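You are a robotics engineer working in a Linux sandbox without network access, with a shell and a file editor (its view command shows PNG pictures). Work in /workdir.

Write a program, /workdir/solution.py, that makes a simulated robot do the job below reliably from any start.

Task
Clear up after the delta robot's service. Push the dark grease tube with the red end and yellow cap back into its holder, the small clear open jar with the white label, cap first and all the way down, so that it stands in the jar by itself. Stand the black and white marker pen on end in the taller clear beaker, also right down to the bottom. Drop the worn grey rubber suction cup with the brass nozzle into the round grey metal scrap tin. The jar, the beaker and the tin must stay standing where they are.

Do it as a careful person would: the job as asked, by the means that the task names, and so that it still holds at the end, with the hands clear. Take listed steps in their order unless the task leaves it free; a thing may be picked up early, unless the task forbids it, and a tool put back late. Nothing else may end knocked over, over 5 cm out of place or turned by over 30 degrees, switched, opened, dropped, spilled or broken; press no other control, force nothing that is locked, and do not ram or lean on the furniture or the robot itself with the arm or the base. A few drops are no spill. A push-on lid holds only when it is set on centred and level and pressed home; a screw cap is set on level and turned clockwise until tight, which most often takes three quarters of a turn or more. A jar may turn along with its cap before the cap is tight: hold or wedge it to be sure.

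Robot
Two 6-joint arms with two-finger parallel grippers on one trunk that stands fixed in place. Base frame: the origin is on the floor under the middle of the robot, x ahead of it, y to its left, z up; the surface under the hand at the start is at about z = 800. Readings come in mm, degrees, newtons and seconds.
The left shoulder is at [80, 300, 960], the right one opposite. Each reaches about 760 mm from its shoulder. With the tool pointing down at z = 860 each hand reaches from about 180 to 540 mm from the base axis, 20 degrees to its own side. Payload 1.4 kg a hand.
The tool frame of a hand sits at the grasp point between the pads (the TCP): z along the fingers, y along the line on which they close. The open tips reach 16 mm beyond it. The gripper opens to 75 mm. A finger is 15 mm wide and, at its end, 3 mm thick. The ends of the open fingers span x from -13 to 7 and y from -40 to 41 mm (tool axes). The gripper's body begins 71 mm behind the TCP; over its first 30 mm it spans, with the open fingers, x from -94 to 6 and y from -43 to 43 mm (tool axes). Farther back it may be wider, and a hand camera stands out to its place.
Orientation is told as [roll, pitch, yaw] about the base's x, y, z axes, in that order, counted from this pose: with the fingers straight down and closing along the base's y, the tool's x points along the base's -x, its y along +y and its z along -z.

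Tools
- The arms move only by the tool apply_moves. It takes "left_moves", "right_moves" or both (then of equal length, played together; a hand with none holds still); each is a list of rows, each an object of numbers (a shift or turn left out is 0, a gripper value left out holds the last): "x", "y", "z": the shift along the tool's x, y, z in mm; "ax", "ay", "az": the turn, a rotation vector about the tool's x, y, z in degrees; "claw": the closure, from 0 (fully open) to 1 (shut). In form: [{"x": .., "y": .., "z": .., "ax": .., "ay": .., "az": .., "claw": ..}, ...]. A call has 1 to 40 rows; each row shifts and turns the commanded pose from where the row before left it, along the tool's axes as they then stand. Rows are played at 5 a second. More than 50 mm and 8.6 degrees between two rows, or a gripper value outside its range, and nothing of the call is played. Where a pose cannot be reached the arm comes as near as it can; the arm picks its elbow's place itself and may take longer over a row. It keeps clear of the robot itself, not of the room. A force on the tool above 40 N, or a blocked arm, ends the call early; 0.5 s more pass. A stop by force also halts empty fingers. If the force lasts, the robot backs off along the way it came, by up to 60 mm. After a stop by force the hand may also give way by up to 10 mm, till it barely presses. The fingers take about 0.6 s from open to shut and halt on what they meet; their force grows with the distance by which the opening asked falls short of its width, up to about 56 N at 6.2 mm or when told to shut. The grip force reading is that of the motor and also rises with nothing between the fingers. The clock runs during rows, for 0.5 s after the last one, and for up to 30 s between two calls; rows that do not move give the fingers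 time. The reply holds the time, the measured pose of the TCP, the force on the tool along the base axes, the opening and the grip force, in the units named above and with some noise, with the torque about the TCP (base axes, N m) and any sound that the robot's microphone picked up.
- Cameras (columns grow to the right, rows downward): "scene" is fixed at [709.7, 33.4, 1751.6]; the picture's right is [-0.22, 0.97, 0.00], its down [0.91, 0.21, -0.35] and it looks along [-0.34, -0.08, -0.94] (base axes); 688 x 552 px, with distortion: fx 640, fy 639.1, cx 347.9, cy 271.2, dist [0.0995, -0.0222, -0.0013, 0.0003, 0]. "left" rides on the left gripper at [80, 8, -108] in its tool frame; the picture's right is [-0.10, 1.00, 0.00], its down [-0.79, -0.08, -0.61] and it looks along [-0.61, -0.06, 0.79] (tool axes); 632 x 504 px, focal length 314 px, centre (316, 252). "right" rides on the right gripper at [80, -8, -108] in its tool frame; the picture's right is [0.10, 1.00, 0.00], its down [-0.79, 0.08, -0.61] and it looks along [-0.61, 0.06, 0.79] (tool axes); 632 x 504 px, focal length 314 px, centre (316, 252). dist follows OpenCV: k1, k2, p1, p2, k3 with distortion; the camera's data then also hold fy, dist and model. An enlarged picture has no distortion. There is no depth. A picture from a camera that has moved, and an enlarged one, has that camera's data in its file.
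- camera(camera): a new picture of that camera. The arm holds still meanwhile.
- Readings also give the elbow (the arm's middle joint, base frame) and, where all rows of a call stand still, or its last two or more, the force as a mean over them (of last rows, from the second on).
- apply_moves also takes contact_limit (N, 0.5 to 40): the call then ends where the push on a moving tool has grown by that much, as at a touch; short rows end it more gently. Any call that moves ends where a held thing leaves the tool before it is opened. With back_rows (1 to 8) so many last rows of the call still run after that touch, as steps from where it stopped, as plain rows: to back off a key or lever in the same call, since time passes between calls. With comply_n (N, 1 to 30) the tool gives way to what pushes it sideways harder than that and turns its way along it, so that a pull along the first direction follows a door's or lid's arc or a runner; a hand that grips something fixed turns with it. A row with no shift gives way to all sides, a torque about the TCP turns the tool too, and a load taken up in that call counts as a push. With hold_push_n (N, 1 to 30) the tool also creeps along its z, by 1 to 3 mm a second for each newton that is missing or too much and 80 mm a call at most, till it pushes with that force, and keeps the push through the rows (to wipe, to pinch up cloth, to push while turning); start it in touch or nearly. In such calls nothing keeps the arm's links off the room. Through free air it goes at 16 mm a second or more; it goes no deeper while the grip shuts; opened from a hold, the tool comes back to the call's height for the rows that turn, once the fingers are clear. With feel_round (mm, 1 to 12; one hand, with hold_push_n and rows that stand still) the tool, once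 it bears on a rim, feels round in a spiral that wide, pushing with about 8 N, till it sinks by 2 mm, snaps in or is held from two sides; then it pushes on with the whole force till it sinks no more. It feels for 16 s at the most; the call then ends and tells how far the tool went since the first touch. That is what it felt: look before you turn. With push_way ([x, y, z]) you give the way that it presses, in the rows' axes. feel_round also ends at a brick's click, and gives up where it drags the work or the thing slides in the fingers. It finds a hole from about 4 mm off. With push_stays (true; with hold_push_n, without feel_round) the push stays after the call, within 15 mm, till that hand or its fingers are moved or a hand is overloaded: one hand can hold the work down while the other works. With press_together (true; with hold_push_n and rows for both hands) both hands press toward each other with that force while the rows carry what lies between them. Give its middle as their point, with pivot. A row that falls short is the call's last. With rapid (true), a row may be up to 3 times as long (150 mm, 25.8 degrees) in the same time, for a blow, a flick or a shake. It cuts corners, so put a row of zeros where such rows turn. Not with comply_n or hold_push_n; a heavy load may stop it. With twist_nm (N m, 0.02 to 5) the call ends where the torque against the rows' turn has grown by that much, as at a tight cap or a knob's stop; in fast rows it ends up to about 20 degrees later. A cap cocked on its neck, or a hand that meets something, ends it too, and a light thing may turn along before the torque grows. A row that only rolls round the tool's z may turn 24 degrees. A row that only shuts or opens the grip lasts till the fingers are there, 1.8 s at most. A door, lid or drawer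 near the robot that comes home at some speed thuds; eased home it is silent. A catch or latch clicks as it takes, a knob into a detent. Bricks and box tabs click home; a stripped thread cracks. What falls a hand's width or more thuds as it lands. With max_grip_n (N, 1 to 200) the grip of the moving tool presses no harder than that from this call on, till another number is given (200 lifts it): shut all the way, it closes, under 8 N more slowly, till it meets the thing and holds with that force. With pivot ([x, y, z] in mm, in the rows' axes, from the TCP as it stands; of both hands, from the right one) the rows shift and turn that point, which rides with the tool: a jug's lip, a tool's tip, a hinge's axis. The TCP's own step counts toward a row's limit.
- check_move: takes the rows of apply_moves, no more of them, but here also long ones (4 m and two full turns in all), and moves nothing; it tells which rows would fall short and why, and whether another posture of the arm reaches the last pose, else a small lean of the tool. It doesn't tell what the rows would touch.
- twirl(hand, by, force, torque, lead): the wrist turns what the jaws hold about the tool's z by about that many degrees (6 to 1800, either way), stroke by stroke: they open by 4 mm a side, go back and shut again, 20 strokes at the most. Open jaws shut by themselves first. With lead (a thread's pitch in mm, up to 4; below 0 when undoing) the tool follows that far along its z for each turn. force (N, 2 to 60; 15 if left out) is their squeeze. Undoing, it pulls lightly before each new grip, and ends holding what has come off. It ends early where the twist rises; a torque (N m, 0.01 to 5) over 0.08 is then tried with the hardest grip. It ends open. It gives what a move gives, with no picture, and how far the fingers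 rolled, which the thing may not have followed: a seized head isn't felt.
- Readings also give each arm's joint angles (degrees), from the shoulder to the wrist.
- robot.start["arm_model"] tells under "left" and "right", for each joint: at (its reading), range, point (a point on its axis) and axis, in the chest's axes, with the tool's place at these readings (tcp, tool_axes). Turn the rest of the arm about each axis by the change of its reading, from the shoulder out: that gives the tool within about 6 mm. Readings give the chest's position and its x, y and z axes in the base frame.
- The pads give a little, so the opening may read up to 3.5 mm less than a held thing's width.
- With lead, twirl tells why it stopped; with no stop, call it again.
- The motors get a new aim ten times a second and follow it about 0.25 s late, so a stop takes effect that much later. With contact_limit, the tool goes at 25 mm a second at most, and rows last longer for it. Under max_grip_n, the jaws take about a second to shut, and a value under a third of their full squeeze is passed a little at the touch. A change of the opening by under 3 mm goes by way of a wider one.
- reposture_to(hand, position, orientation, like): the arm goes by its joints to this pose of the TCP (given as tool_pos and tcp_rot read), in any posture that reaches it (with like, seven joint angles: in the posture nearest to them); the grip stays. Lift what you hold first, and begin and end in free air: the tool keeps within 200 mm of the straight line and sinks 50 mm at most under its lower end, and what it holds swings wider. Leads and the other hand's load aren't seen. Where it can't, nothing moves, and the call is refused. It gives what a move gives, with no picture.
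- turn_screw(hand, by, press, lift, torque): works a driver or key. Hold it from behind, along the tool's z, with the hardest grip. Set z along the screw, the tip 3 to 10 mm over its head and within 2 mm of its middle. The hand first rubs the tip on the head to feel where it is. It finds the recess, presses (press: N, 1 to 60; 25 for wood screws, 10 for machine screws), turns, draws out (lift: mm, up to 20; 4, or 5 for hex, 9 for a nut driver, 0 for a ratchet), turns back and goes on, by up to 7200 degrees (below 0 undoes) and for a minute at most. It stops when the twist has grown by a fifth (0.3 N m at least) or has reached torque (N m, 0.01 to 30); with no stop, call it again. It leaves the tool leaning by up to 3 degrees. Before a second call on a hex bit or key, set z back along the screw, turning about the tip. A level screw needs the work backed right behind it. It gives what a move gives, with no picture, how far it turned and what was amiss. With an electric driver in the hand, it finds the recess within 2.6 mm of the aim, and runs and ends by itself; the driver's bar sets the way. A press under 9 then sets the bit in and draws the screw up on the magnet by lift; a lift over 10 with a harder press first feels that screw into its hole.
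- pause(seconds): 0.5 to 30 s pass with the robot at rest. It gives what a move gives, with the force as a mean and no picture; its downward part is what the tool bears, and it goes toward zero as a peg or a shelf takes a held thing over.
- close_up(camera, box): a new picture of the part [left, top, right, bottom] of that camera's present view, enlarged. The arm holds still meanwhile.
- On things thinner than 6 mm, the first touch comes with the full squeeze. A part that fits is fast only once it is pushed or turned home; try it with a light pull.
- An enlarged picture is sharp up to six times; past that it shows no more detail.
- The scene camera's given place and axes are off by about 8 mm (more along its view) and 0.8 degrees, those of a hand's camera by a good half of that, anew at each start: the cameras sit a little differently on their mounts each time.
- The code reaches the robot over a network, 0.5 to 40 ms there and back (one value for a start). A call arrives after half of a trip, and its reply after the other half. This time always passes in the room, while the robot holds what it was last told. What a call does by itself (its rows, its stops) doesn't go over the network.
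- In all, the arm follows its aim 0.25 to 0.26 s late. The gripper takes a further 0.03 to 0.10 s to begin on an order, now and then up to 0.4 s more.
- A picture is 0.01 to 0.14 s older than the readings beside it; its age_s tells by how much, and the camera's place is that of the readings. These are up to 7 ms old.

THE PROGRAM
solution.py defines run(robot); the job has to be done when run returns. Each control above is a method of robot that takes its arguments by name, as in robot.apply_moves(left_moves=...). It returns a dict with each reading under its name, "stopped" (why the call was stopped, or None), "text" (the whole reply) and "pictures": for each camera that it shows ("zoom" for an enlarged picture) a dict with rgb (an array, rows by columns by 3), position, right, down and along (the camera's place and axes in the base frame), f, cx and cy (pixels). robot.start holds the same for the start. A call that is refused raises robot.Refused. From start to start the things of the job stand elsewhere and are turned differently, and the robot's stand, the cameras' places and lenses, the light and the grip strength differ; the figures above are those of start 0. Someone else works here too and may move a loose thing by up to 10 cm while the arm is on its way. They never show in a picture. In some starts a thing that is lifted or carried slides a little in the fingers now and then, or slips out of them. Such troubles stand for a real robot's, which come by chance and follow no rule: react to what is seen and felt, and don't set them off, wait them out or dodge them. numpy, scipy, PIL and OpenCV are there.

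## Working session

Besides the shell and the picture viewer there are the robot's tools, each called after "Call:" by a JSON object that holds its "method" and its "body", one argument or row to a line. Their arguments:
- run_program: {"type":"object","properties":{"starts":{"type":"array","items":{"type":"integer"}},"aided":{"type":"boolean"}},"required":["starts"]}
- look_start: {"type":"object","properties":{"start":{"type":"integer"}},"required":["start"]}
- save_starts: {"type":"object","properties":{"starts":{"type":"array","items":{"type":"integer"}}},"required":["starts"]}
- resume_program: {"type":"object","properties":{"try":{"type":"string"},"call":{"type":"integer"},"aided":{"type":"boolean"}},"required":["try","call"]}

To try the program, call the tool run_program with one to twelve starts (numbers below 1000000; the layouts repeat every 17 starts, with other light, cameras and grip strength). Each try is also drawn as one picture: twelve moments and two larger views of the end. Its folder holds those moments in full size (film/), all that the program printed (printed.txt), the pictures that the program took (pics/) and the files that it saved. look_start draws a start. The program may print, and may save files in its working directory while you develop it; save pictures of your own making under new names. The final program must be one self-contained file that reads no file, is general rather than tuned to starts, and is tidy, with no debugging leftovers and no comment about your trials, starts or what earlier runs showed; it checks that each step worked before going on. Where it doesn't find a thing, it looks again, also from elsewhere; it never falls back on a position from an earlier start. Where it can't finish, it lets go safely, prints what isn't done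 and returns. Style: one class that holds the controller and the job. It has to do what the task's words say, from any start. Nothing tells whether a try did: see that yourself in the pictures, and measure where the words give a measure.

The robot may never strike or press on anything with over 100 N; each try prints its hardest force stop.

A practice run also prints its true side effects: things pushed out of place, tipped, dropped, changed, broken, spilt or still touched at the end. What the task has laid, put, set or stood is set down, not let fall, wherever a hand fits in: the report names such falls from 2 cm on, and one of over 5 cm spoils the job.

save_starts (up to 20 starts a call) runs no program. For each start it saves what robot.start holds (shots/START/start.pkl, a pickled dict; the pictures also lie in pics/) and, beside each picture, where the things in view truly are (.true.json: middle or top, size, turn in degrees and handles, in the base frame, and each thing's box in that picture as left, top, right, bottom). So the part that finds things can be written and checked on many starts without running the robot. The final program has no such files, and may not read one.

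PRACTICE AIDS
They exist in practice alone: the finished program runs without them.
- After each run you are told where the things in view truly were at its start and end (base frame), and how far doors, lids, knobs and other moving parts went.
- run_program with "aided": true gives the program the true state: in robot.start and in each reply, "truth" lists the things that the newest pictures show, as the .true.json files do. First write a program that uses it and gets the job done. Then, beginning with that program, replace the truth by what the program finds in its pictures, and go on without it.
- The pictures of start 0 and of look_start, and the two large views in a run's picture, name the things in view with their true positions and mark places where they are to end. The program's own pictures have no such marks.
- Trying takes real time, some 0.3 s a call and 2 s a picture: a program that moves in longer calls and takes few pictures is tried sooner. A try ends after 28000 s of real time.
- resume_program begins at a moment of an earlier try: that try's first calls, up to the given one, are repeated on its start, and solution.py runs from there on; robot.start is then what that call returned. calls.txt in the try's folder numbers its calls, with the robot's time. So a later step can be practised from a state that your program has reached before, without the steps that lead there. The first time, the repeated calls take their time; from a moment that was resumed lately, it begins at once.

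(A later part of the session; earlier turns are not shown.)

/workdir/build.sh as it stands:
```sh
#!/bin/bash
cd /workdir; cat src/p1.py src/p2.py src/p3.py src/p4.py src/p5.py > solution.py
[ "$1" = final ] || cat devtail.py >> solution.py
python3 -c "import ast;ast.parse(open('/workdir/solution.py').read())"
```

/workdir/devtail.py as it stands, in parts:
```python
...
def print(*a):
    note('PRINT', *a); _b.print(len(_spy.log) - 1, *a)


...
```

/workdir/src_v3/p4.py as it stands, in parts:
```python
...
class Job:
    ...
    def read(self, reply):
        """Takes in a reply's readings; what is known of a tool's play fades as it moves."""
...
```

View /workdir/runs/018_start1029/film.png

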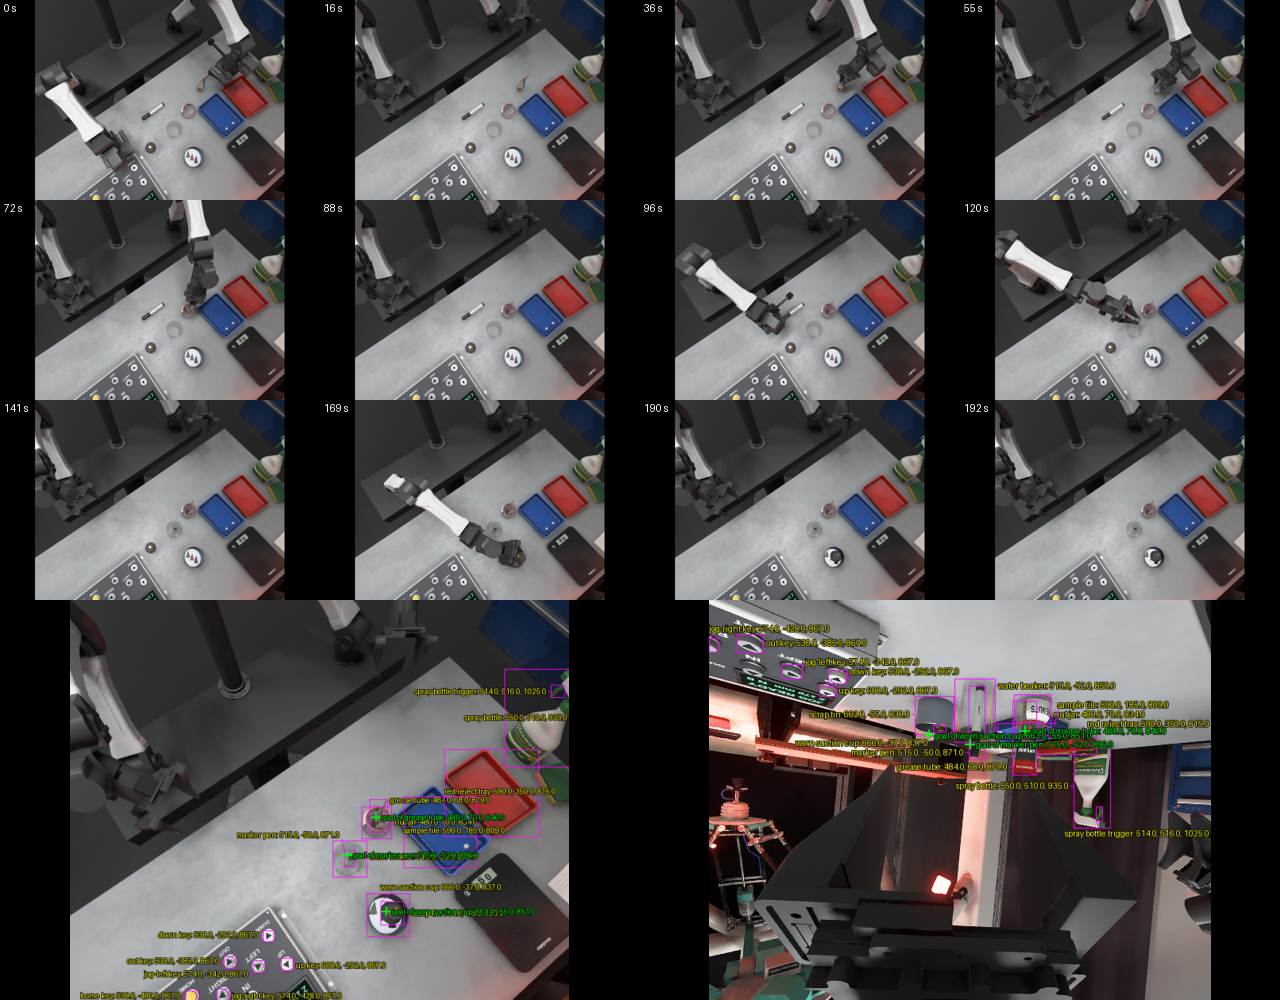

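View /workdir/runs/018_start1032/film.png

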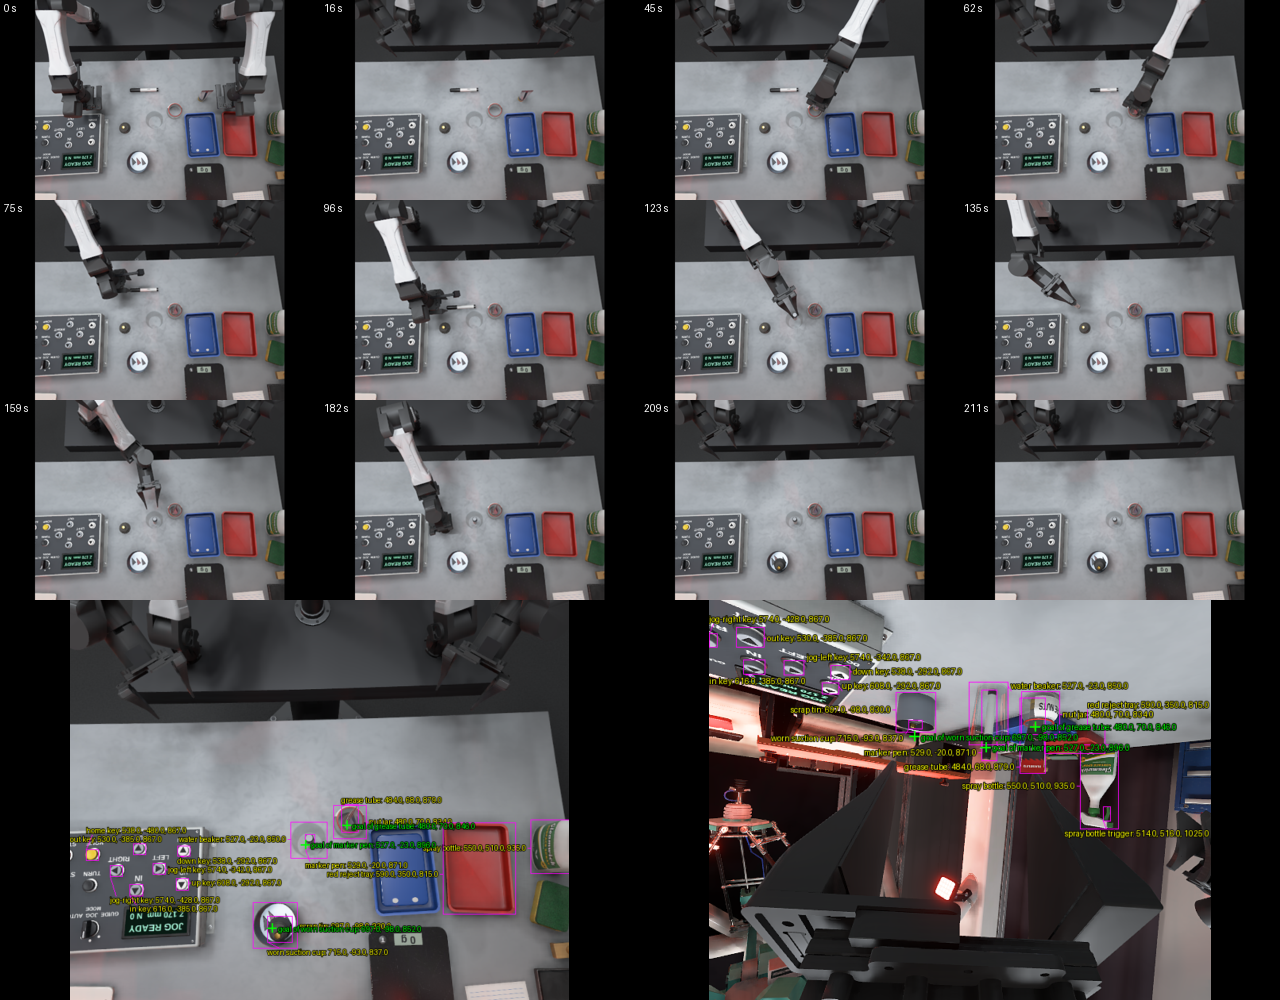

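```bash
cd /workdir && ls runs/018_start1029/pics/*.png | sed -n 10,28p | xargs -n1 basename | tr '\n' ' '; echo; sed -n 14,42p runs/018_start1029/calls.txt | tr '\n' ';'; echo; ls runs/018_start1032/pics/*.png | sed -n 28,70p | xargs -n1 basename | tr '\n' ' '; cat mont.py
```

```text
014_zoom.png 015_left.png 016_right.png 017_scene.png 019_left.png 020_left.png 026_left.png 032_left.png 037_left.png 042_scene.png 043_zoom.png 046_left.png 047_left.png 050_left.png 056_left.png 061_left.png 064_left.png 065_right.png 066_scene.png 
14 17.8 s camera;15 21.8 s apply_moves;16 21.8 s camera;17 22.3 s camera;18 24.3 s apply_moves;19 25.2 s apply_moves;20 26.1 s apply_moves;21 27.1 s apply_moves;22 27.1 s camera;23 29.1 s apply_moves;24 30.0 s apply_moves;25 31.0 s apply_moves;26 31.9 s apply_moves;27 31.9 s camera;28 34.2 s apply_moves;29 35.9 s apply_moves;30 37.4 s apply_moves;31 37.4 s camera;32 39.9 s apply_moves;33 41.4 s apply_moves;34 44.2 s apply_moves;35 44.2 s camera;36 46.0 s close_up;37 49.2 s apply_moves;38 49.2 s camera;39 49.8 s camera;40 51.9 s apply_moves;41 52.8 s apply_moves;42 52.8 s camera;
057_left.png 058_right.png 059_scene.png 068_scene.png 069_zoom.png 070_scene.png 073_right.png 074_right.png 079_right.png 084_scene.png 085_zoom.png 088_right.png 089_right.png 092_right.png 096_right.png 101_right.png 105_right.png 106_left.png 107_scene.png 111_right.png 112_left.png 113_scene.png 115_scene.png 116_right.png 118_right.png 119_left.png 120_scene.png 123_right.png 124_left.png 125_scene.png 127_scene.png 128_zoom.png 130_scene.png 131_zoom.png 132_right.png 134_right.png 135_left.png 136_scene.png 140_right.png 141_left.png 142_scene.png 147_right.png 148_left.png import sys
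from PIL import Image, ImageDraw
def mont(out,files,cols=3,scale=1.0):
    ims=[Image.open(f).convert('RGB') if isinstance(f,str) else Image.fromarray(f) for f in files]
    w=int(max(i.width for i in ims)*scale);h=int(max(i.height for i in ims)*scale)
    W=Image.new('RGB',(w*cols,h*((len(ims)+cols-1)//cols)))
    for k,i in enumerate(ims):
        i=i.resize((int(i.width*scale),int(i.height*scale)),Image.LANCZOS)
        if isinstance(files[k],str): ImageDraw.Draw(i).text((3,3),files[k].split('/')[-1],fill=(255,255,0))
        W.paste(i,((k%cols)*w,(k//cols)*h))
    W.save(out)
if __name__=='__main__': mont(sys.argv[1],sys.argv[4:],int(sys.argv[2]),float(sys.argv[3]))
```

```bash
cd /workdir && P=runs/018_start1029/pics; python3 mont.py tmp/a.png 3 0.8 $P/032_left.png $P/037_left.png $P/042_scene.png $P/043_zoom.png $P/017_scene.png $P/061_left.png; P=runs/018_start1032/pics; python3 mont.py tmp/b.png 3 0.9 $P/107_scene.png $P/113_scene.png $P/115_scene.png $P/125_scene.png $P/127_scene.png $P/128_zoom.png $P/130_scene.png $P/131_zoom.png $P/142_scene.png
```

```text
(no output)
```

View /workdir/tmp/a.png

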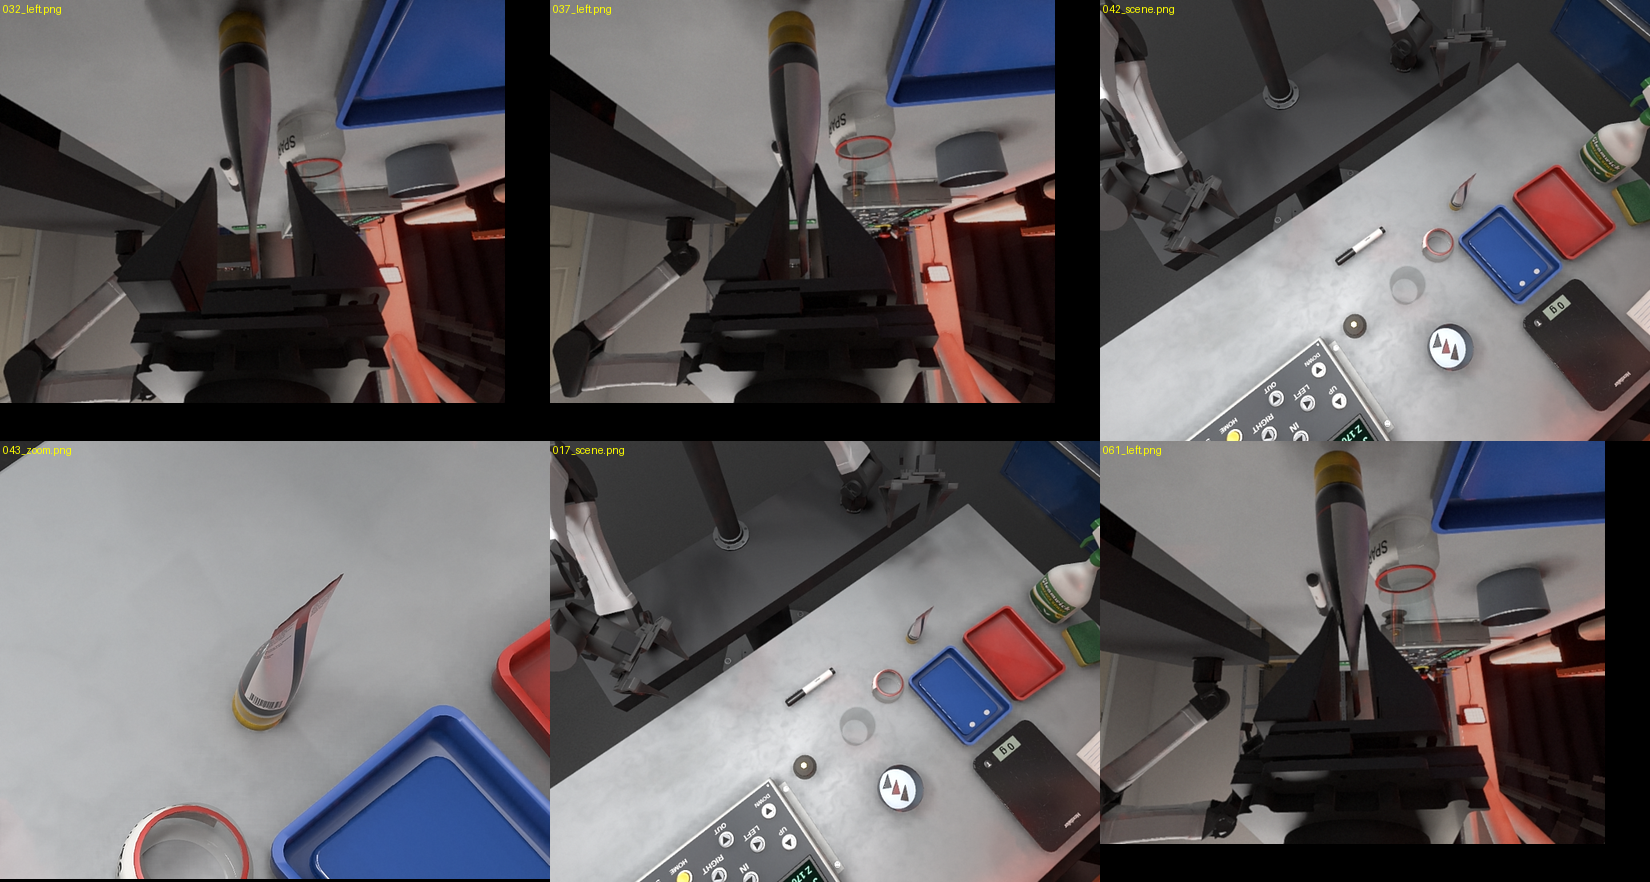

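View /workdir/tmp/b.png

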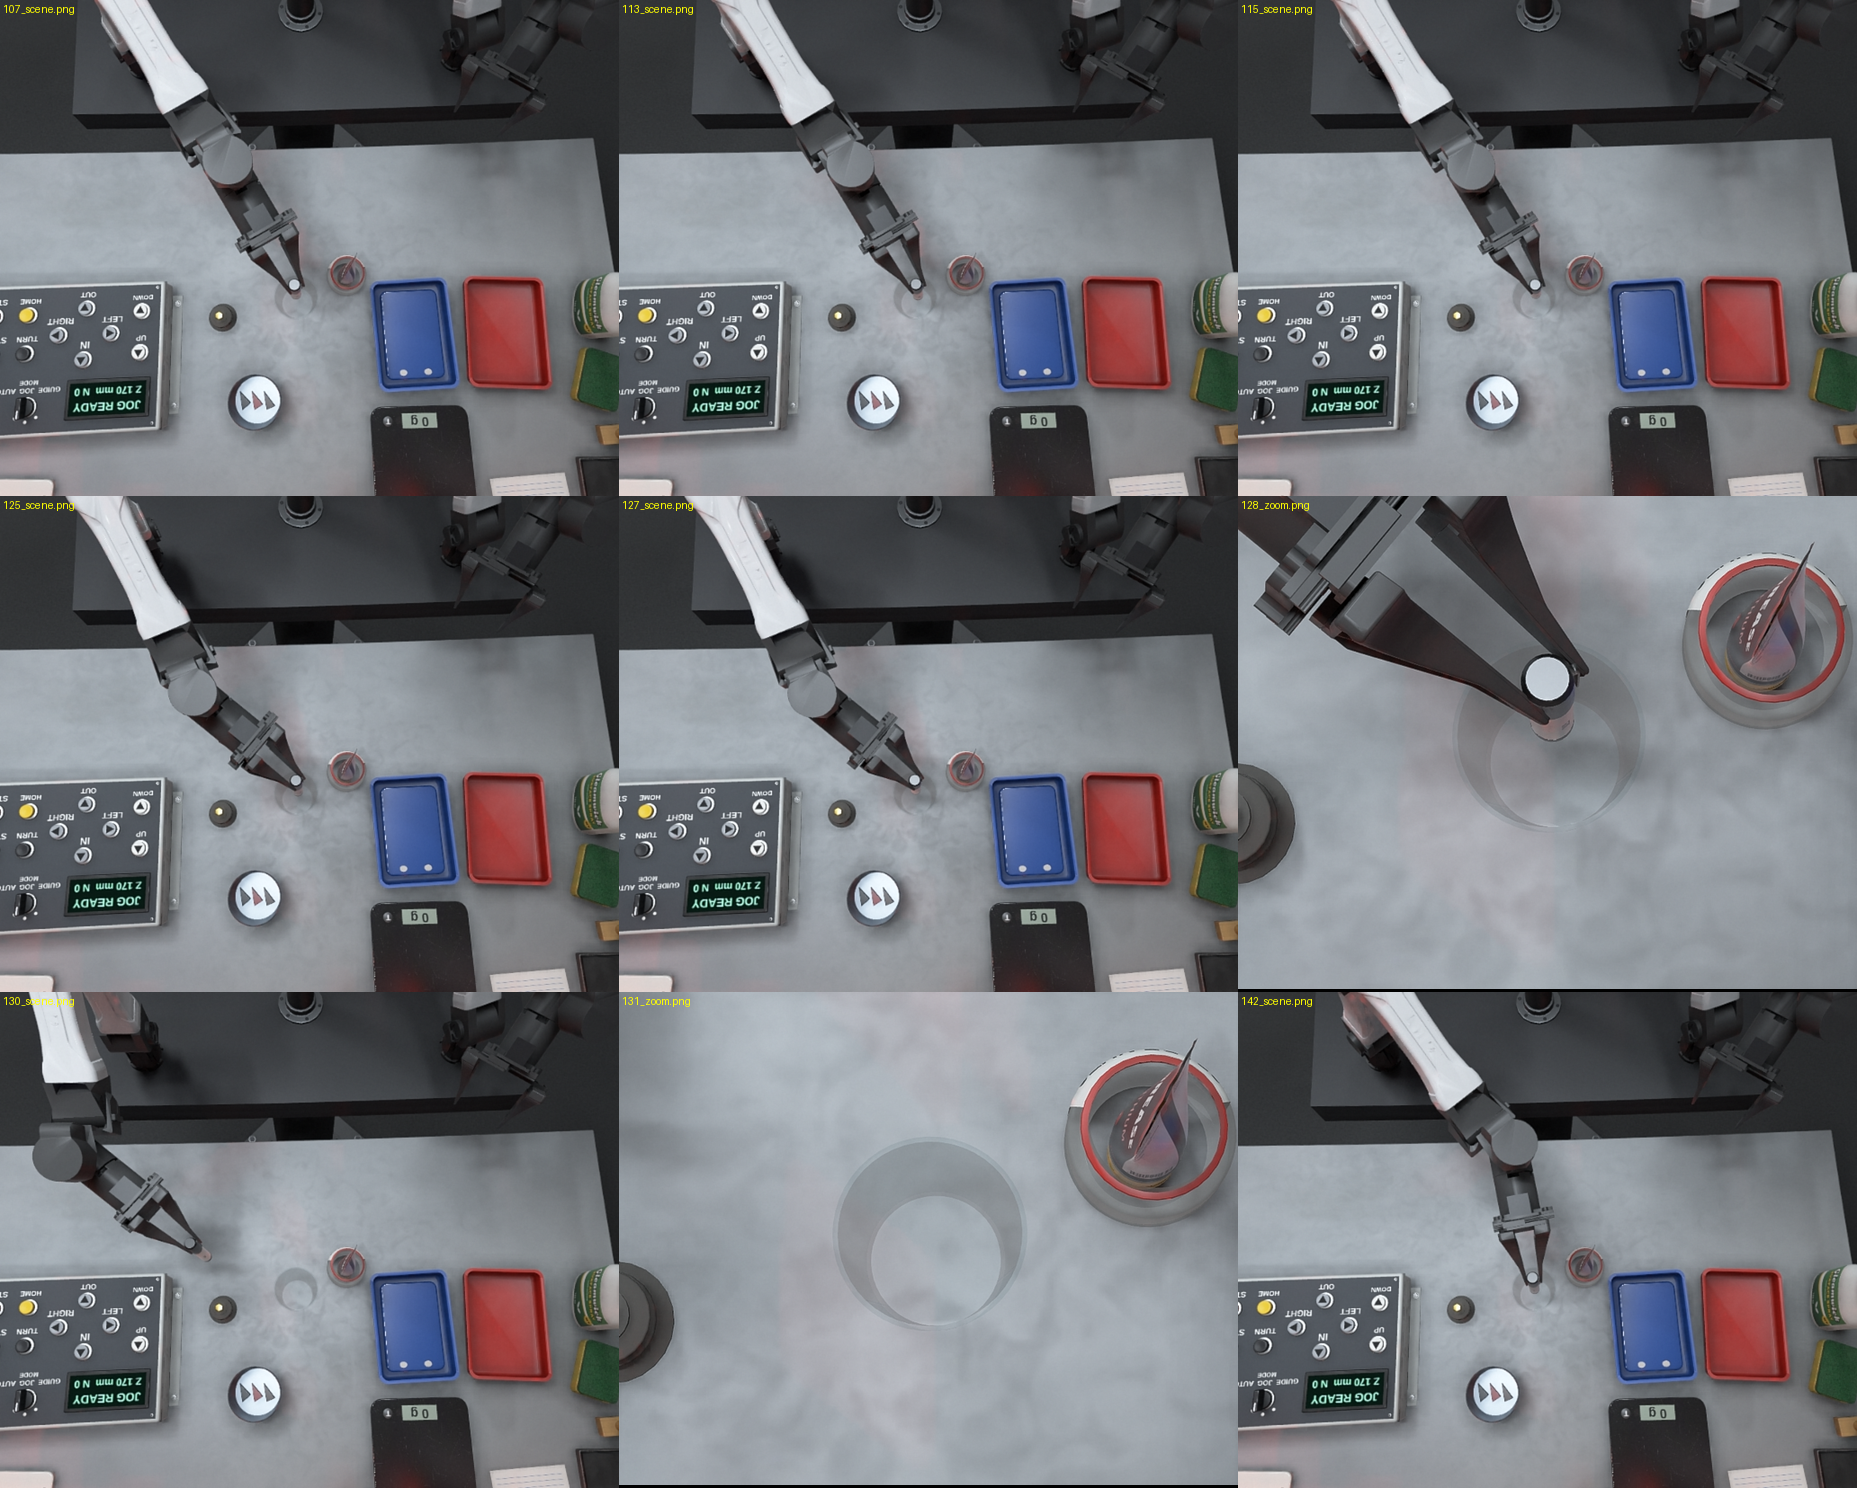

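```bash
cd /workdir && cat rp.py | head -50; python3 - <<'E'
import glob,re,numpy as np
for name in ('beaker','jar','tin'):
    v=[]
    for f in glob.glob('runs/01[2-6]_*/notes.txt'):
        for m in re.finditer(rf'check scene (\w+) {name} (\S+)/(\S+) ',open(f).read()): v.append((float(m[2]),float(m[3])))
    v=np.array(v); print(name,len(v))
    for lo,hi in((0.25,.6),(.6,.75),(.75,.9),(.9,1.1)):
        s=v[(v[:,1]>lo)&(v[:,1]<=hi),0]
        if len(s): print('  seen',lo,hi,len(s),np.percentile(s,[0,1,5,50]).round(2))
E
```

```text
"""replay a run with its own program up to a call; gives the job's state"""
import pickle,glob,os,sys,numpy as np
from PIL import Image
def load(run):
    L=pickle.load(open(f'runs/{run}/log.pkl','rb'))
    files=sorted(f for f in glob.glob(f'runs/{run}/pics/*.png') if not os.path.basename(f).startswith('000'))
    k=0
    for i,(n,a,o) in enumerate(L):
        for c,p in (o.get('pictures') or {}).items():
            if i==0: p['file']=f'runs/{run}/pics/000_{c}.png'
            else:
                p['file']=files[k]; k+=1
                assert p['file'].endswith(c+'.png'),(i,c,p['file'])
    return L
def fill(o):
    o=dict(o)
    if o.get('pictures'): o['pictures']={c:{**p,'rgb':np.array(Image.open(p['file']).convert('RGB'))} for c,p in o['pictures'].items()}
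    return o
class Halt(BaseException): pass
class Rob:
    class Refused(Exception): pass
    def __init__(s,L,stops,cb): s.L=L; s.i=0; s.stops=stops; s.start=fill(L[0][2]); s.cb=cb
    def __getattr__(s,name):
        def call(**k):
            if s.i in s.stops: s.cb(s.i)
            if s.i>=max(s.stops): raise Halt
            s.i+=1; assert s.L[s.i][0]==name,(s.i,name,s.L[s.i][0])
            return fill(s.L[s.i][2])
        return call
def states(run,*stops):
    """the job's state just before the call after each stop"""
    import copy
    todo=[n for n in stops if not os.path.exists(f'tmp/st_{run}_{n}.pkl')]
    if todo:
        L=load(run); ns={}
        exec(open(f'runs/{run}/solution.py').read().split('# ---- development harness')[0],ns)
        def cb(i): pickle.dump({k:v for k,v in vars(job).items() if k!='robot'},open(f'tmp/st_{run}_{i}.pkl','wb'))
        ns['print']=lambda *a:None
        job=ns['Job'](Rob(L,todo,cb))
        try: job.run(); cb(len(L)-1)
        except Halt: pass
    return [pickle.load(open(f'tmp/st_{run}_{n}.pkl','rb')) for n in stops]
def job_at(Job,run,n):
    j=Job.__new__(Job); vars(j).update(states(run,n)[0]); return j
def surveys(run):
    import re
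    t=open(f'runs/{run}/notes.txt').read()
    return [int(m) for m in re.findall(r"#(\d+) camera \{'camera': 'scene'\}\n\s+check scene \w+ jar",t)]
beaker 528
  seen 0.25 0.6 29 [0.66 0.67 0.71 0.79]
  seen 0.6 0.75 17 [0.68 0.68 0.68 0.85]
  seen 0.75 0.9 38 [0.73 0.73 0.74 0.82]
  seen 0.9 1.1 442 [0.18 0.63 0.7  0.83]
jar 529
  seen 0.25 0.6 39 [0.02 0.12 0.43 0.65]
  seen 0.6 0.75 80 [0.   0.47 0.6  0.69]
  seen 0.75 0.9 127 [0.23 0.57 0.63 0.73]
  seen 0.9 1.1 281 [0.   0.64 0.64 0.74]
tin 502
  seen 0.25 0.6 26 [0.6  0.62 0.67 0.74]
  seen 0.6 0.75 35 [0.55 0.55 0.57 0.67]
  seen 0.75 0.9 19 [0.55 0.55 0.57 0.63]
  seen 0.9 1.1 422 [0.22 0.55 0.64 0.73]
```

```bash
cd /workdir && cp solution.py final_v3.py && ./build.sh
```

```text
(no output)
```

Call:
{"method": "run_program", "body": {
  "starts": [1032],
  "aided": true
}}

```text
start 1032: the program ran to its end; ended at 180 s after 161 calls; force stops 0; side effects: none; picture: runs/019_start1032/film.png
truly, at the start (base frame, mm): grease tube middle [420.0, 200.0, 875.0], turned -90.0 degrees; nut jar middle [480.0, 70.0, 834.0], turned -90.0 degrees; worn suction cup middle [549.0, -162.0, 823.0], turned -152.0 degrees; scrap tin middle [697.0, -98.0, 830.0], turned 7.0 degrees; marker pen middle [370.0, -70.0, 809.0], turned -90.0 degrees; water beaker middle [527.0, -23.0, 850.0], turned 8.0 degrees; down key middle [538.0, -292.0, 867.0], slid to -0.0 (shut 0.0, open 4.0); out key middle [530.0, -385.0, 867.0], slid to -0.0 (shut 0.0, open 4.0); jog-left key middle [574.0, -342.0, 867.0], slid to -0.0 (shut 0.0, open 4.0); up key middle [608.0, -292.0, 867.0], slid to -0.0 (shut 0.0, open 4.0); red reject tray middle [590.0, 350.0, 815.0], turned -93.0 degrees; jog-right key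 middle [574.0, -428.0, 867.0], slid to -0.0 (shut 0.0, open 4.0); home key middle [538.0, -480.0, 867.0], slid to -0.0 (shut 0.0, open 4.0); sample tile middle [590.0, 185.0, 809.0], turned -89.0 degrees; blue tile tray middle [590.0, 185.0, 815.0], turned -88.0 degrees; in key middle [616.0, -385.0, 867.0], slid to -0.0 (shut 0.0, open 4.0)
truly, at the end (base frame, mm): grease tube middle [483.0, 67.0, 879.0], turned -30.0 degrees; nut jar middle [480.0, 70.0, 834.0], turned -90.0 degrees; worn suction cup middle [715.0, -90.0, 838.0], turned -139.0 degrees; scrap tin middle [698.0, -98.0, 830.0], turned 7.0 degrees; marker pen middle [531.0, -22.0, 871.0], turned 54.0 degrees; water beaker middle [527.0, -23.0, 850.0], turned 7.0 degrees; down key middle [538.0, -292.0, 867.0], slid to -0.0 (shut 0.0, open 4.0); out key middle [530.0, -385.0, 867.0], slid to -0.0 (shut 0.0, open 4.0); spray bottle trigger middle [514.0, 516.0, 1025.0], turned to -0.0 degrees (shut 0.0, open 20.0); jog-left key middle [574.0, -342.0, 867.0], slid to -0.0 (shut 0.0, open 4.0); home key middle [538.0, -480.0, 867.0], slid to -0.0 (shut 0.0, open 4.0); jog-right key middle [574.0, -428.0, 867.0], slid to -0.0 (shut 0.0, open 4.0); up key middle [608.0, -292.0, 867.0], slid to -0.0 (shut 0.0, open 4.0); spray bottle middle [550.0, 510.0, 935.0], turned -10.0 degrees; red reject tray middle [590.0, 350.0, 815.0], turned -93.0 degrees; sample tile middle [590.0, 185.0, 809.0], turned -89.0 degrees
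truly, parts that move: down key slides from 0 (shut) to 4 (open) mm: -0 at the start, -0 to -0 on the way, -0 at the end; out key slides from 0 (shut) to 4 (open) mm: -0 at the start, -0 to -0 on the way, -0 at the end; jog-left key slides from 0 (shut) to 4 (open) mm: -0 at the start, -0 to -0 on the way, -0 at the end; up key slides from 0 (shut) to 4 (open) mm: -0 at the start, -0 to -0 on the way, -0 at the end; jog-right key slides from 0 (shut) to 4 (open) mm: -0 at the start, -0 to -0 on the way, -0 at the end; home key slides from 0 (shut) to 4 (open) mm: -0 at the start, -0 to -0 on the way, -0 at the end; in key slides from 0 (shut) to 4 (open) mm: -0 at the start, -0 to -0 on the way, -0 at the end; turn key slides from 0 (shut) to 4 (open) mm: -0 at the start, -0 to -0 on the way, -0 at the end
89 TROUBLE the beaker is no longer where it was
calls 162 cpu 36
```

```bash
cd /workdir && cp final_v3.py solution.py; grep -n "check [a-z]* [a-z]* beaker\|PRINT\|confirm beaker" runs/019_start1032/notes.txt | cut -c1-130
```

```text
27:     confirm beaker True 0.64/1.00 [516.7 -14.1 849.8] err [-9.5 10.1 -0.3] tilt 0/0
38:     check scene there beaker 0.67/1.00 beaker+ 0.71/1.00 err [-0.8  4.9 -0.3] tilt 0/0
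131:     check scene there beaker 0.69/1.00 beaker+ 0.70/1.00 err [-2.8  5.9 -0.3] tilt 0/0
144:     check scene there beaker 0.69/1.00 beaker+ 0.70/1.00 err [-2.7  5.8 -0.3] tilt 0/0
187:     check left hidden beaker 0.39/0.67 beaker+ 0.25/0.57 err [-1.3  5.6 -0.3] tilt 0/0
190:     check scene there beaker 0.65/0.78 beaker+ 0.66/0.78 err [-1.2  5.6 -0.3] tilt 0/0
202:     check left gone beaker 0.35/0.64 beaker+ 0.41/0.62 err [-1.2  5.5 -0.3] tilt 0/0
205:     check scene there beaker 0.61/0.78 beaker+ 0.62/0.78 err [-1.1  5.4 -0.3] tilt 0/0
216:     check left gone beaker 0.36/0.61 beaker+ 0.24/0.53 err [-1.1  5.4 -0.3] tilt 0/0
219:     check scene gone beaker 0.59/0.78 beaker+ 0.60/0.78 err [-1.1  5.4 -0.3] tilt 0/0
220:PRINT TROUBLE the beaker is no longer where it was
227:     check scene there beaker 0.62/0.78 beaker+ 0.63/0.78 err [-1.   5.3 -0.3] tilt 0/0
240:     check left hidden beaker 0.39/0.66 beaker+ 0.26/0.57 err [-1.   5.3 -0.3] tilt 0/0
243:     check scene there beaker 0.61/0.80 beaker+ 0.62/0.80 err [-1.   5.3 -0.3] tilt 0/0
255:     check left gone beaker 0.34/0.62 beaker+ 0.27/0.52 err [-1.   5.2 -0.3] tilt 0/0
258:     check scene there beaker 0.64/0.78 beaker+ 0.64/0.78 err [-1.   5.2 -0.3] tilt 0/0
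269:     check left gone beaker 0.32/0.63 beaker+ 0.25/0.53 err [-1.   5.2 -0.3] tilt 0/0
272:     check scene there beaker 0.66/0.77 beaker+ 0.69/0.77 err [-0.9  5.2 -0.3] tilt 0/0
288:     check scene there beaker 0.71/1.00 beaker+ 0.69/1.00 err [-0.9  5.1 -0.3] tilt 0/0
296:     check scene there beaker 0.72/1.00 beaker+ 0.74/1.00 err [-0.9  5.1 -0.3] tilt 0/0
384:     check scene there beaker 0.74/1.00 beaker+ 0.74/1.00 err [-2.5  5.3 -0. ] tilt 0/0
390:     check scene there beaker 0.76/1.00 beaker+ 0.76/1.00 err [-2.4  5.3 -0. ] tilt 0/0
399:     check scene there beaker 0.74/1.00 beaker+ 0.74/1.00 err [-2.4  5.3 -0.1] tilt 0/0
406:     check scene there beaker 0.74/1.00 beaker+ 0.74/1.00 err [-2.4  5.3 -0.1] tilt 0/0
```

```bash
cd /workdir && python3 - <<'E'
import glob,re,numpy as np
for name in ('beaker','jar','tin','cup','pen','tube'):
    T=[];F=[]
    for f in sorted(glob.glob('runs/01[0-9]_*/notes.txt')):
        for m in re.finditer(rf'confirm {name} (\w+) (\S+)/(\S+) ',open(f).read()): (T if m[1]=='True' else F).append((float(m[2]),float(m[3]),f.split('/')[1]))
    print(name,len(T),'lowest true',[(a,c[4:]) for a,b,c in sorted(T)[:5]],'median',np.median([t[0] for t in T]),'| refused',[(a,b,c[4:]) for a,b,c in sorted(F)[::-1][:6]])
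E
grep -h "cands beaker" runs/01[2-9]_*/notes.txt | sed 's/ *cands beaker //' | python3 -c "
import sys,numpy as np
a=[];b=[]
for l in sys.stdin:
    r=eval(l)
    if r:
        a.append(r[0][0]); b+= [x[0] for x in r[1:] if np.hypot(x[1]-r[0][1],x[2]-r[0][2])>25]
print(len(a),sorted(a)[:10],sorted(b)[::-1][:10])"; ls shots | wc -l
```

```text
beaker 31 lowest true [(0.64, 'start1032'), (0.71, 'start17'), (0.72, 'start47'), (0.74, 'start23'), (0.74, 'start31')] median 0.79 | refused []
jar 31 lowest true [(0.91, 'start22'), (0.91, 'start24'), (0.91, 'start38'), (0.91, 'start40'), (0.91, 'start45')] median 0.92 | refused []
tin 31 lowest true [(0.45, 'start65'), (0.46, 'start40'), (0.48, 'start45'), (0.49, 'start23'), (0.49, 'start41')] median 0.57 | refused [(0.38, 1.0, 'start18'), (0.31, 0.73, 'start18'), (0.24, 0.52, 'start18')]
cup 38 lowest true [(0.57, 'start16'), (0.71, 'start43'), (0.76, 'start48'), (0.77, 'start31'), (0.77, 'start18')] median 0.83 | refused []
pen 44 lowest true [(0.57, 'start29'), (0.66, 'start45'), (0.7, 'start16'), (0.71, 'start30'), (0.72, 'start43')] median 0.765 | refused [(0.54, 1.0, 'start43'), (0.53, 1.0, 'start43'), (0.53, 1.0, 'start43'), (0.52, 1.0, 'start43'), (0.52, 1.0, 'start43'), (0.5, 1.0, 'start43')]
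tube 39 lowest true [(0.6, 'start16'), (0.66, 'start16'), (0.66, 'start16'), (0.66, 'start30'), (0.66, 'start65')] median 0.74 | refused []
41 [0.63, 0.71, 0.82, 0.82, 0.83, 0.83, 0.84, 0.84, 0.84, 0.84] [0.44, 0.44]
37
```

Call:
{"method": "save_starts", "body": {
  "starts": [200,201,202,203,204,205,206,207,208,209,210,211,212,213,214,215,216,217,218,219]
}}

```text
shots/200: start.pkl, pics/000_scene.true.json, pics/000_right.true.json, pics/000_left.true.json
shots/201: start.pkl, pics/000_scene.true.json, pics/000_right.true.json, pics/000_left.true.json
shots/202: start.pkl, pics/000_scene.true.json, pics/000_right.true.json, pics/000_left.true.json
shots/203: start.pkl, pics/000_scene.true.json, pics/000_right.true.json, pics/000_left.true.json
shots/204: start.pkl, pics/000_scene.true.json, pics/000_right.true.json, pics/000_left.true.json
shots/205: start.pkl, pics/000_scene.true.json, pics/000_right.true.json, pics/000_left.true.json
shots/206: start.pkl, pics/000_scene.true.json, pics/000_right.true.json, pics/000_left.true.json
shots/207: start.pkl, pics/000_scene.true.json, pics/000_right.true.json, pics/000_left.true.json
shots/208: start.pkl, pics/000_scene.true.json, pics/000_right.true.json, pics/000_left.true.json
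shots/209: start.pkl, pics/000_scene.true.json, pics/000_right.true.json, pics/000_left.true.json
shots/210: start.pkl, pics/000_scene.true.json, pics/000_right.true.json, pics/000_left.true.json
shots/211: start.pkl, pics/000_scene.true.json, pics/000_right.true.json, pics/000_left.true.json
shots/212: start.pkl, pics/000_scene.true.json, pics/000_right.true.json, pics/000_left.true.json
shots/213: start.pkl, pics/000_scene.true.json, pics/000_right.true.json, pics/000_left.true.json
shots/214: start.pkl, pics/000_scene.true.json, pics/000_right.true.json, pics/000_left.true.json
shots/215: start.pkl, pics/000_scene.true.json, pics/000_right.true.json, pics/000_left.true.json
shots/216: start.pkl, pics/000_scene.true.json, pics/000_right.true.json, pics/000_left.true.json
shots/217: start.pkl, pics/000_scene.true.json, pics/000_right.true.json, pics/000_left.true.json
shots/218: start.pkl, pics/000_scene.true.json, pics/000_right.true.json, pics/000_left.true.json
shots/219: start.pkl, pics/000_scene.true.json, pics/000_right.true.json, pics/000_left.true.json
```

```bash
cd /workdir && grep -h -B2 -A1 "confirm tin False" runs/01*_start18/notes.txt | cut -c1-170 | head -20; echo; grep -h "confirm pen\|cands pen\|PRINT" runs/015_start43/notes.txt | cut -c1-170 | head -30; ls t*.py | xargs grep -l "sweep\|\.find(" | tr '\n' ' '
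```

```text
     cands tin [(0.67, 731, -99, 833), (0.34, 771, 148, 825), (0.29, 772, 237, 825)]
#7 close_up {'camera': 'scene', 'box': [157, 404, 310, 527]}
     confirm tin False [731.9 -99.  830. ] 
#8 close_up {'camera': 'scene', 'box': [309, 424, 469, 552]}
     confirm tin False [771.9 148.4 830. ] 
#9 close_up {'camera': 'scene', 'box': [370, 423, 531, 552]}
     confirm tin False [772.6 237.3 830. ] 
     cands cup [(0.86, 483, -227, 824)]
--
     cands tin [(0.67, 731, -99, 833), (0.34, 771, 148, 825), (0.29, 772, 237, 825)]
#7 close_up {'camera': 'scene', 'box': [157, 404, 310, 527]}
     confirm tin False 0.38/1.00 [731.9 -99.  830. ] 
#8 close_up {'camera': 'scene', 'box': [309, 424, 469, 552]}
     confirm tin False 0.31/0.73 [771.9 148.3 830. ] 
#9 close_up {'camera': 'scene', 'box': [370, 423, 530, 552]}
     confirm tin False 0.24/0.52 [772.6 237.3 830. ] 
     cands cup [(0.86, 483, -227, 825)]

     cands pen [(0.76, 390, -78, 803), (0.76, 390, -78, 802)]
     confirm pen False 0.54/1.00 [390.3 -78.9 809. ] 
     confirm pen False 0.53/1.00 [390.1 -78.9 809. ] 
     cands pen [(0.78, 378, -72, 808), (0.74, 378, -72, 808), (0.47, 378, -31, 809)]
     confirm pen False 0.53/1.00 [378.4 -72.6 809. ] 
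     confirm pen False 0.52/1.00 [378.8 -72.5 809. ] 
     confirm pen False 0.50/1.00 [378.8 -31.5 809. ] 
     cands pen [(0.77, 374, -72, 810), (0.72, 375, -72, 811), (0.46, 374, -31, 810)]
     confirm pen False 0.52/1.00 [374.8 -72.1 809. ] 
     confirm pen True 0.72/1.00 [375.5 -72.3 809. ] err [ 4.5 -2.2  0. ] tilt 90/0
     cands pen [(0.66, 514, -48, 871), (0.62, 513, -46, 870), (0.62, 512, -44, 871), (0.56, 513, -46, 870)]
     cands pen [(0.66, 512, -46, 871), (0.63, 511, -44, 870), (0.61, 510, -42, 871), (0.53, 511, -44, 870)]
t31.py t32.py tf.py tg.py 
```

Call:
{"method": "save_starts", "body": {
  "starts": [220,221,222,223,224,225,226,227,228,229,230,231,232,233,234,235,236,237,238,239]
}}

```text
shots/220: start.pkl, pics/000_scene.true.json, pics/000_right.true.json, pics/000_left.true.json
shots/221: start.pkl, pics/000_scene.true.json, pics/000_right.true.json, pics/000_left.true.json
shots/222: start.pkl, pics/000_scene.true.json, pics/000_right.true.json, pics/000_left.true.json
shots/223: start.pkl, pics/000_scene.true.json, pics/000_right.true.json, pics/000_left.true.json
shots/224: start.pkl, pics/000_scene.true.json, pics/000_right.true.json, pics/000_left.true.json
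shots/225: start.pkl, pics/000_scene.true.json, pics/000_right.true.json, pics/000_left.true.json
shots/226: start.pkl, pics/000_scene.true.json, pics/000_right.true.json, pics/000_left.true.json
shots/227: start.pkl, pics/000_scene.true.json, pics/000_right.true.json, pics/000_left.true.json
shots/228: start.pkl, pics/000_scene.true.json, pics/000_right.true.json, pics/000_left.true.json
shots/229: start.pkl, pics/000_scene.true.json, pics/000_right.true.json, pics/000_left.true.json
shots/230: start.pkl, pics/000_scene.true.json, pics/000_right.true.json, pics/000_left.true.json
shots/231: start.pkl, pics/000_scene.true.json, pics/000_right.true.json, pics/000_left.true.json
shots/232: start.pkl, pics/000_scene.true.json, pics/000_right.true.json, pics/000_left.true.json
shots/233: start.pkl, pics/000_scene.true.json, pics/000_right.true.json, pics/000_left.true.json
shots/234: start.pkl, pics/000_scene.true.json, pics/000_right.true.json, pics/000_left.true.json
shots/235: start.pkl, pics/000_scene.true.json, pics/000_right.true.json, pics/000_left.true.json
shots/236: start.pkl, pics/000_scene.true.json, pics/000_right.true.json, pics/000_left.true.json
shots/237: start.pkl, pics/000_scene.true.json, pics/000_right.true.json, pics/000_left.true.json
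shots/238: start.pkl, pics/000_scene.true.json, pics/000_right.true.json, pics/000_left.true.json
shots/239: start.pkl, pics/000_scene.true.json, pics/000_right.true.json, pics/000_left.true.json
```

Call:
{"method": "save_starts", "body": {
  "starts": [240,241,242,243,244,245,246,247,248,249,250,251,252,253,254,255,256,257,258,259]
}}

```text
shots/240: start.pkl, pics/000_scene.true.json, pics/000_right.true.json, pics/000_left.true.json
shots/241: start.pkl, pics/000_scene.true.json, pics/000_right.true.json, pics/000_left.true.json
shots/242: start.pkl, pics/000_scene.true.json, pics/000_right.true.json, pics/000_left.true.json
shots/243: start.pkl, pics/000_scene.true.json, pics/000_right.true.json, pics/000_left.true.json
shots/244: start.pkl, pics/000_scene.true.json, pics/000_right.true.json, pics/000_left.true.json
shots/245: start.pkl, pics/000_scene.true.json, pics/000_right.true.json, pics/000_left.true.json
shots/246: start.pkl, pics/000_scene.true.json, pics/000_right.true.json, pics/000_left.true.json
shots/247: start.pkl, pics/000_scene.true.json, pics/000_right.true.json, pics/000_left.true.json
shots/248: start.pkl, pics/000_scene.true.json, pics/000_right.true.json, pics/000_left.true.json
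shots/249: start.pkl, pics/000_scene.true.json, pics/000_right.true.json, pics/000_left.true.json
shots/250: start.pkl, pics/000_scene.true.json, pics/000_right.true.json, pics/000_left.true.json
shots/251: start.pkl, pics/000_scene.true.json, pics/000_right.true.json, pics/000_left.true.json
shots/252: start.pkl, pics/000_scene.true.json, pics/000_right.true.json, pics/000_left.true.json
shots/253: start.pkl, pics/000_scene.true.json, pics/000_right.true.json, pics/000_left.true.json
shots/254: start.pkl, pics/000_scene.true.json, pics/000_right.true.json, pics/000_left.true.json
shots/255: start.pkl, pics/000_scene.true.json, pics/000_right.true.json, pics/000_left.true.json
shots/256: start.pkl, pics/000_scene.true.json, pics/000_right.true.json, pics/000_left.true.json
shots/257: start.pkl, pics/000_scene.true.json, pics/000_right.true.json, pics/000_left.true.json
shots/258: start.pkl, pics/000_scene.true.json, pics/000_right.true.json, pics/000_left.true.json
shots/259: start.pkl, pics/000_scene.true.json, pics/000_right.true.json, pics/000_left.true.json
```

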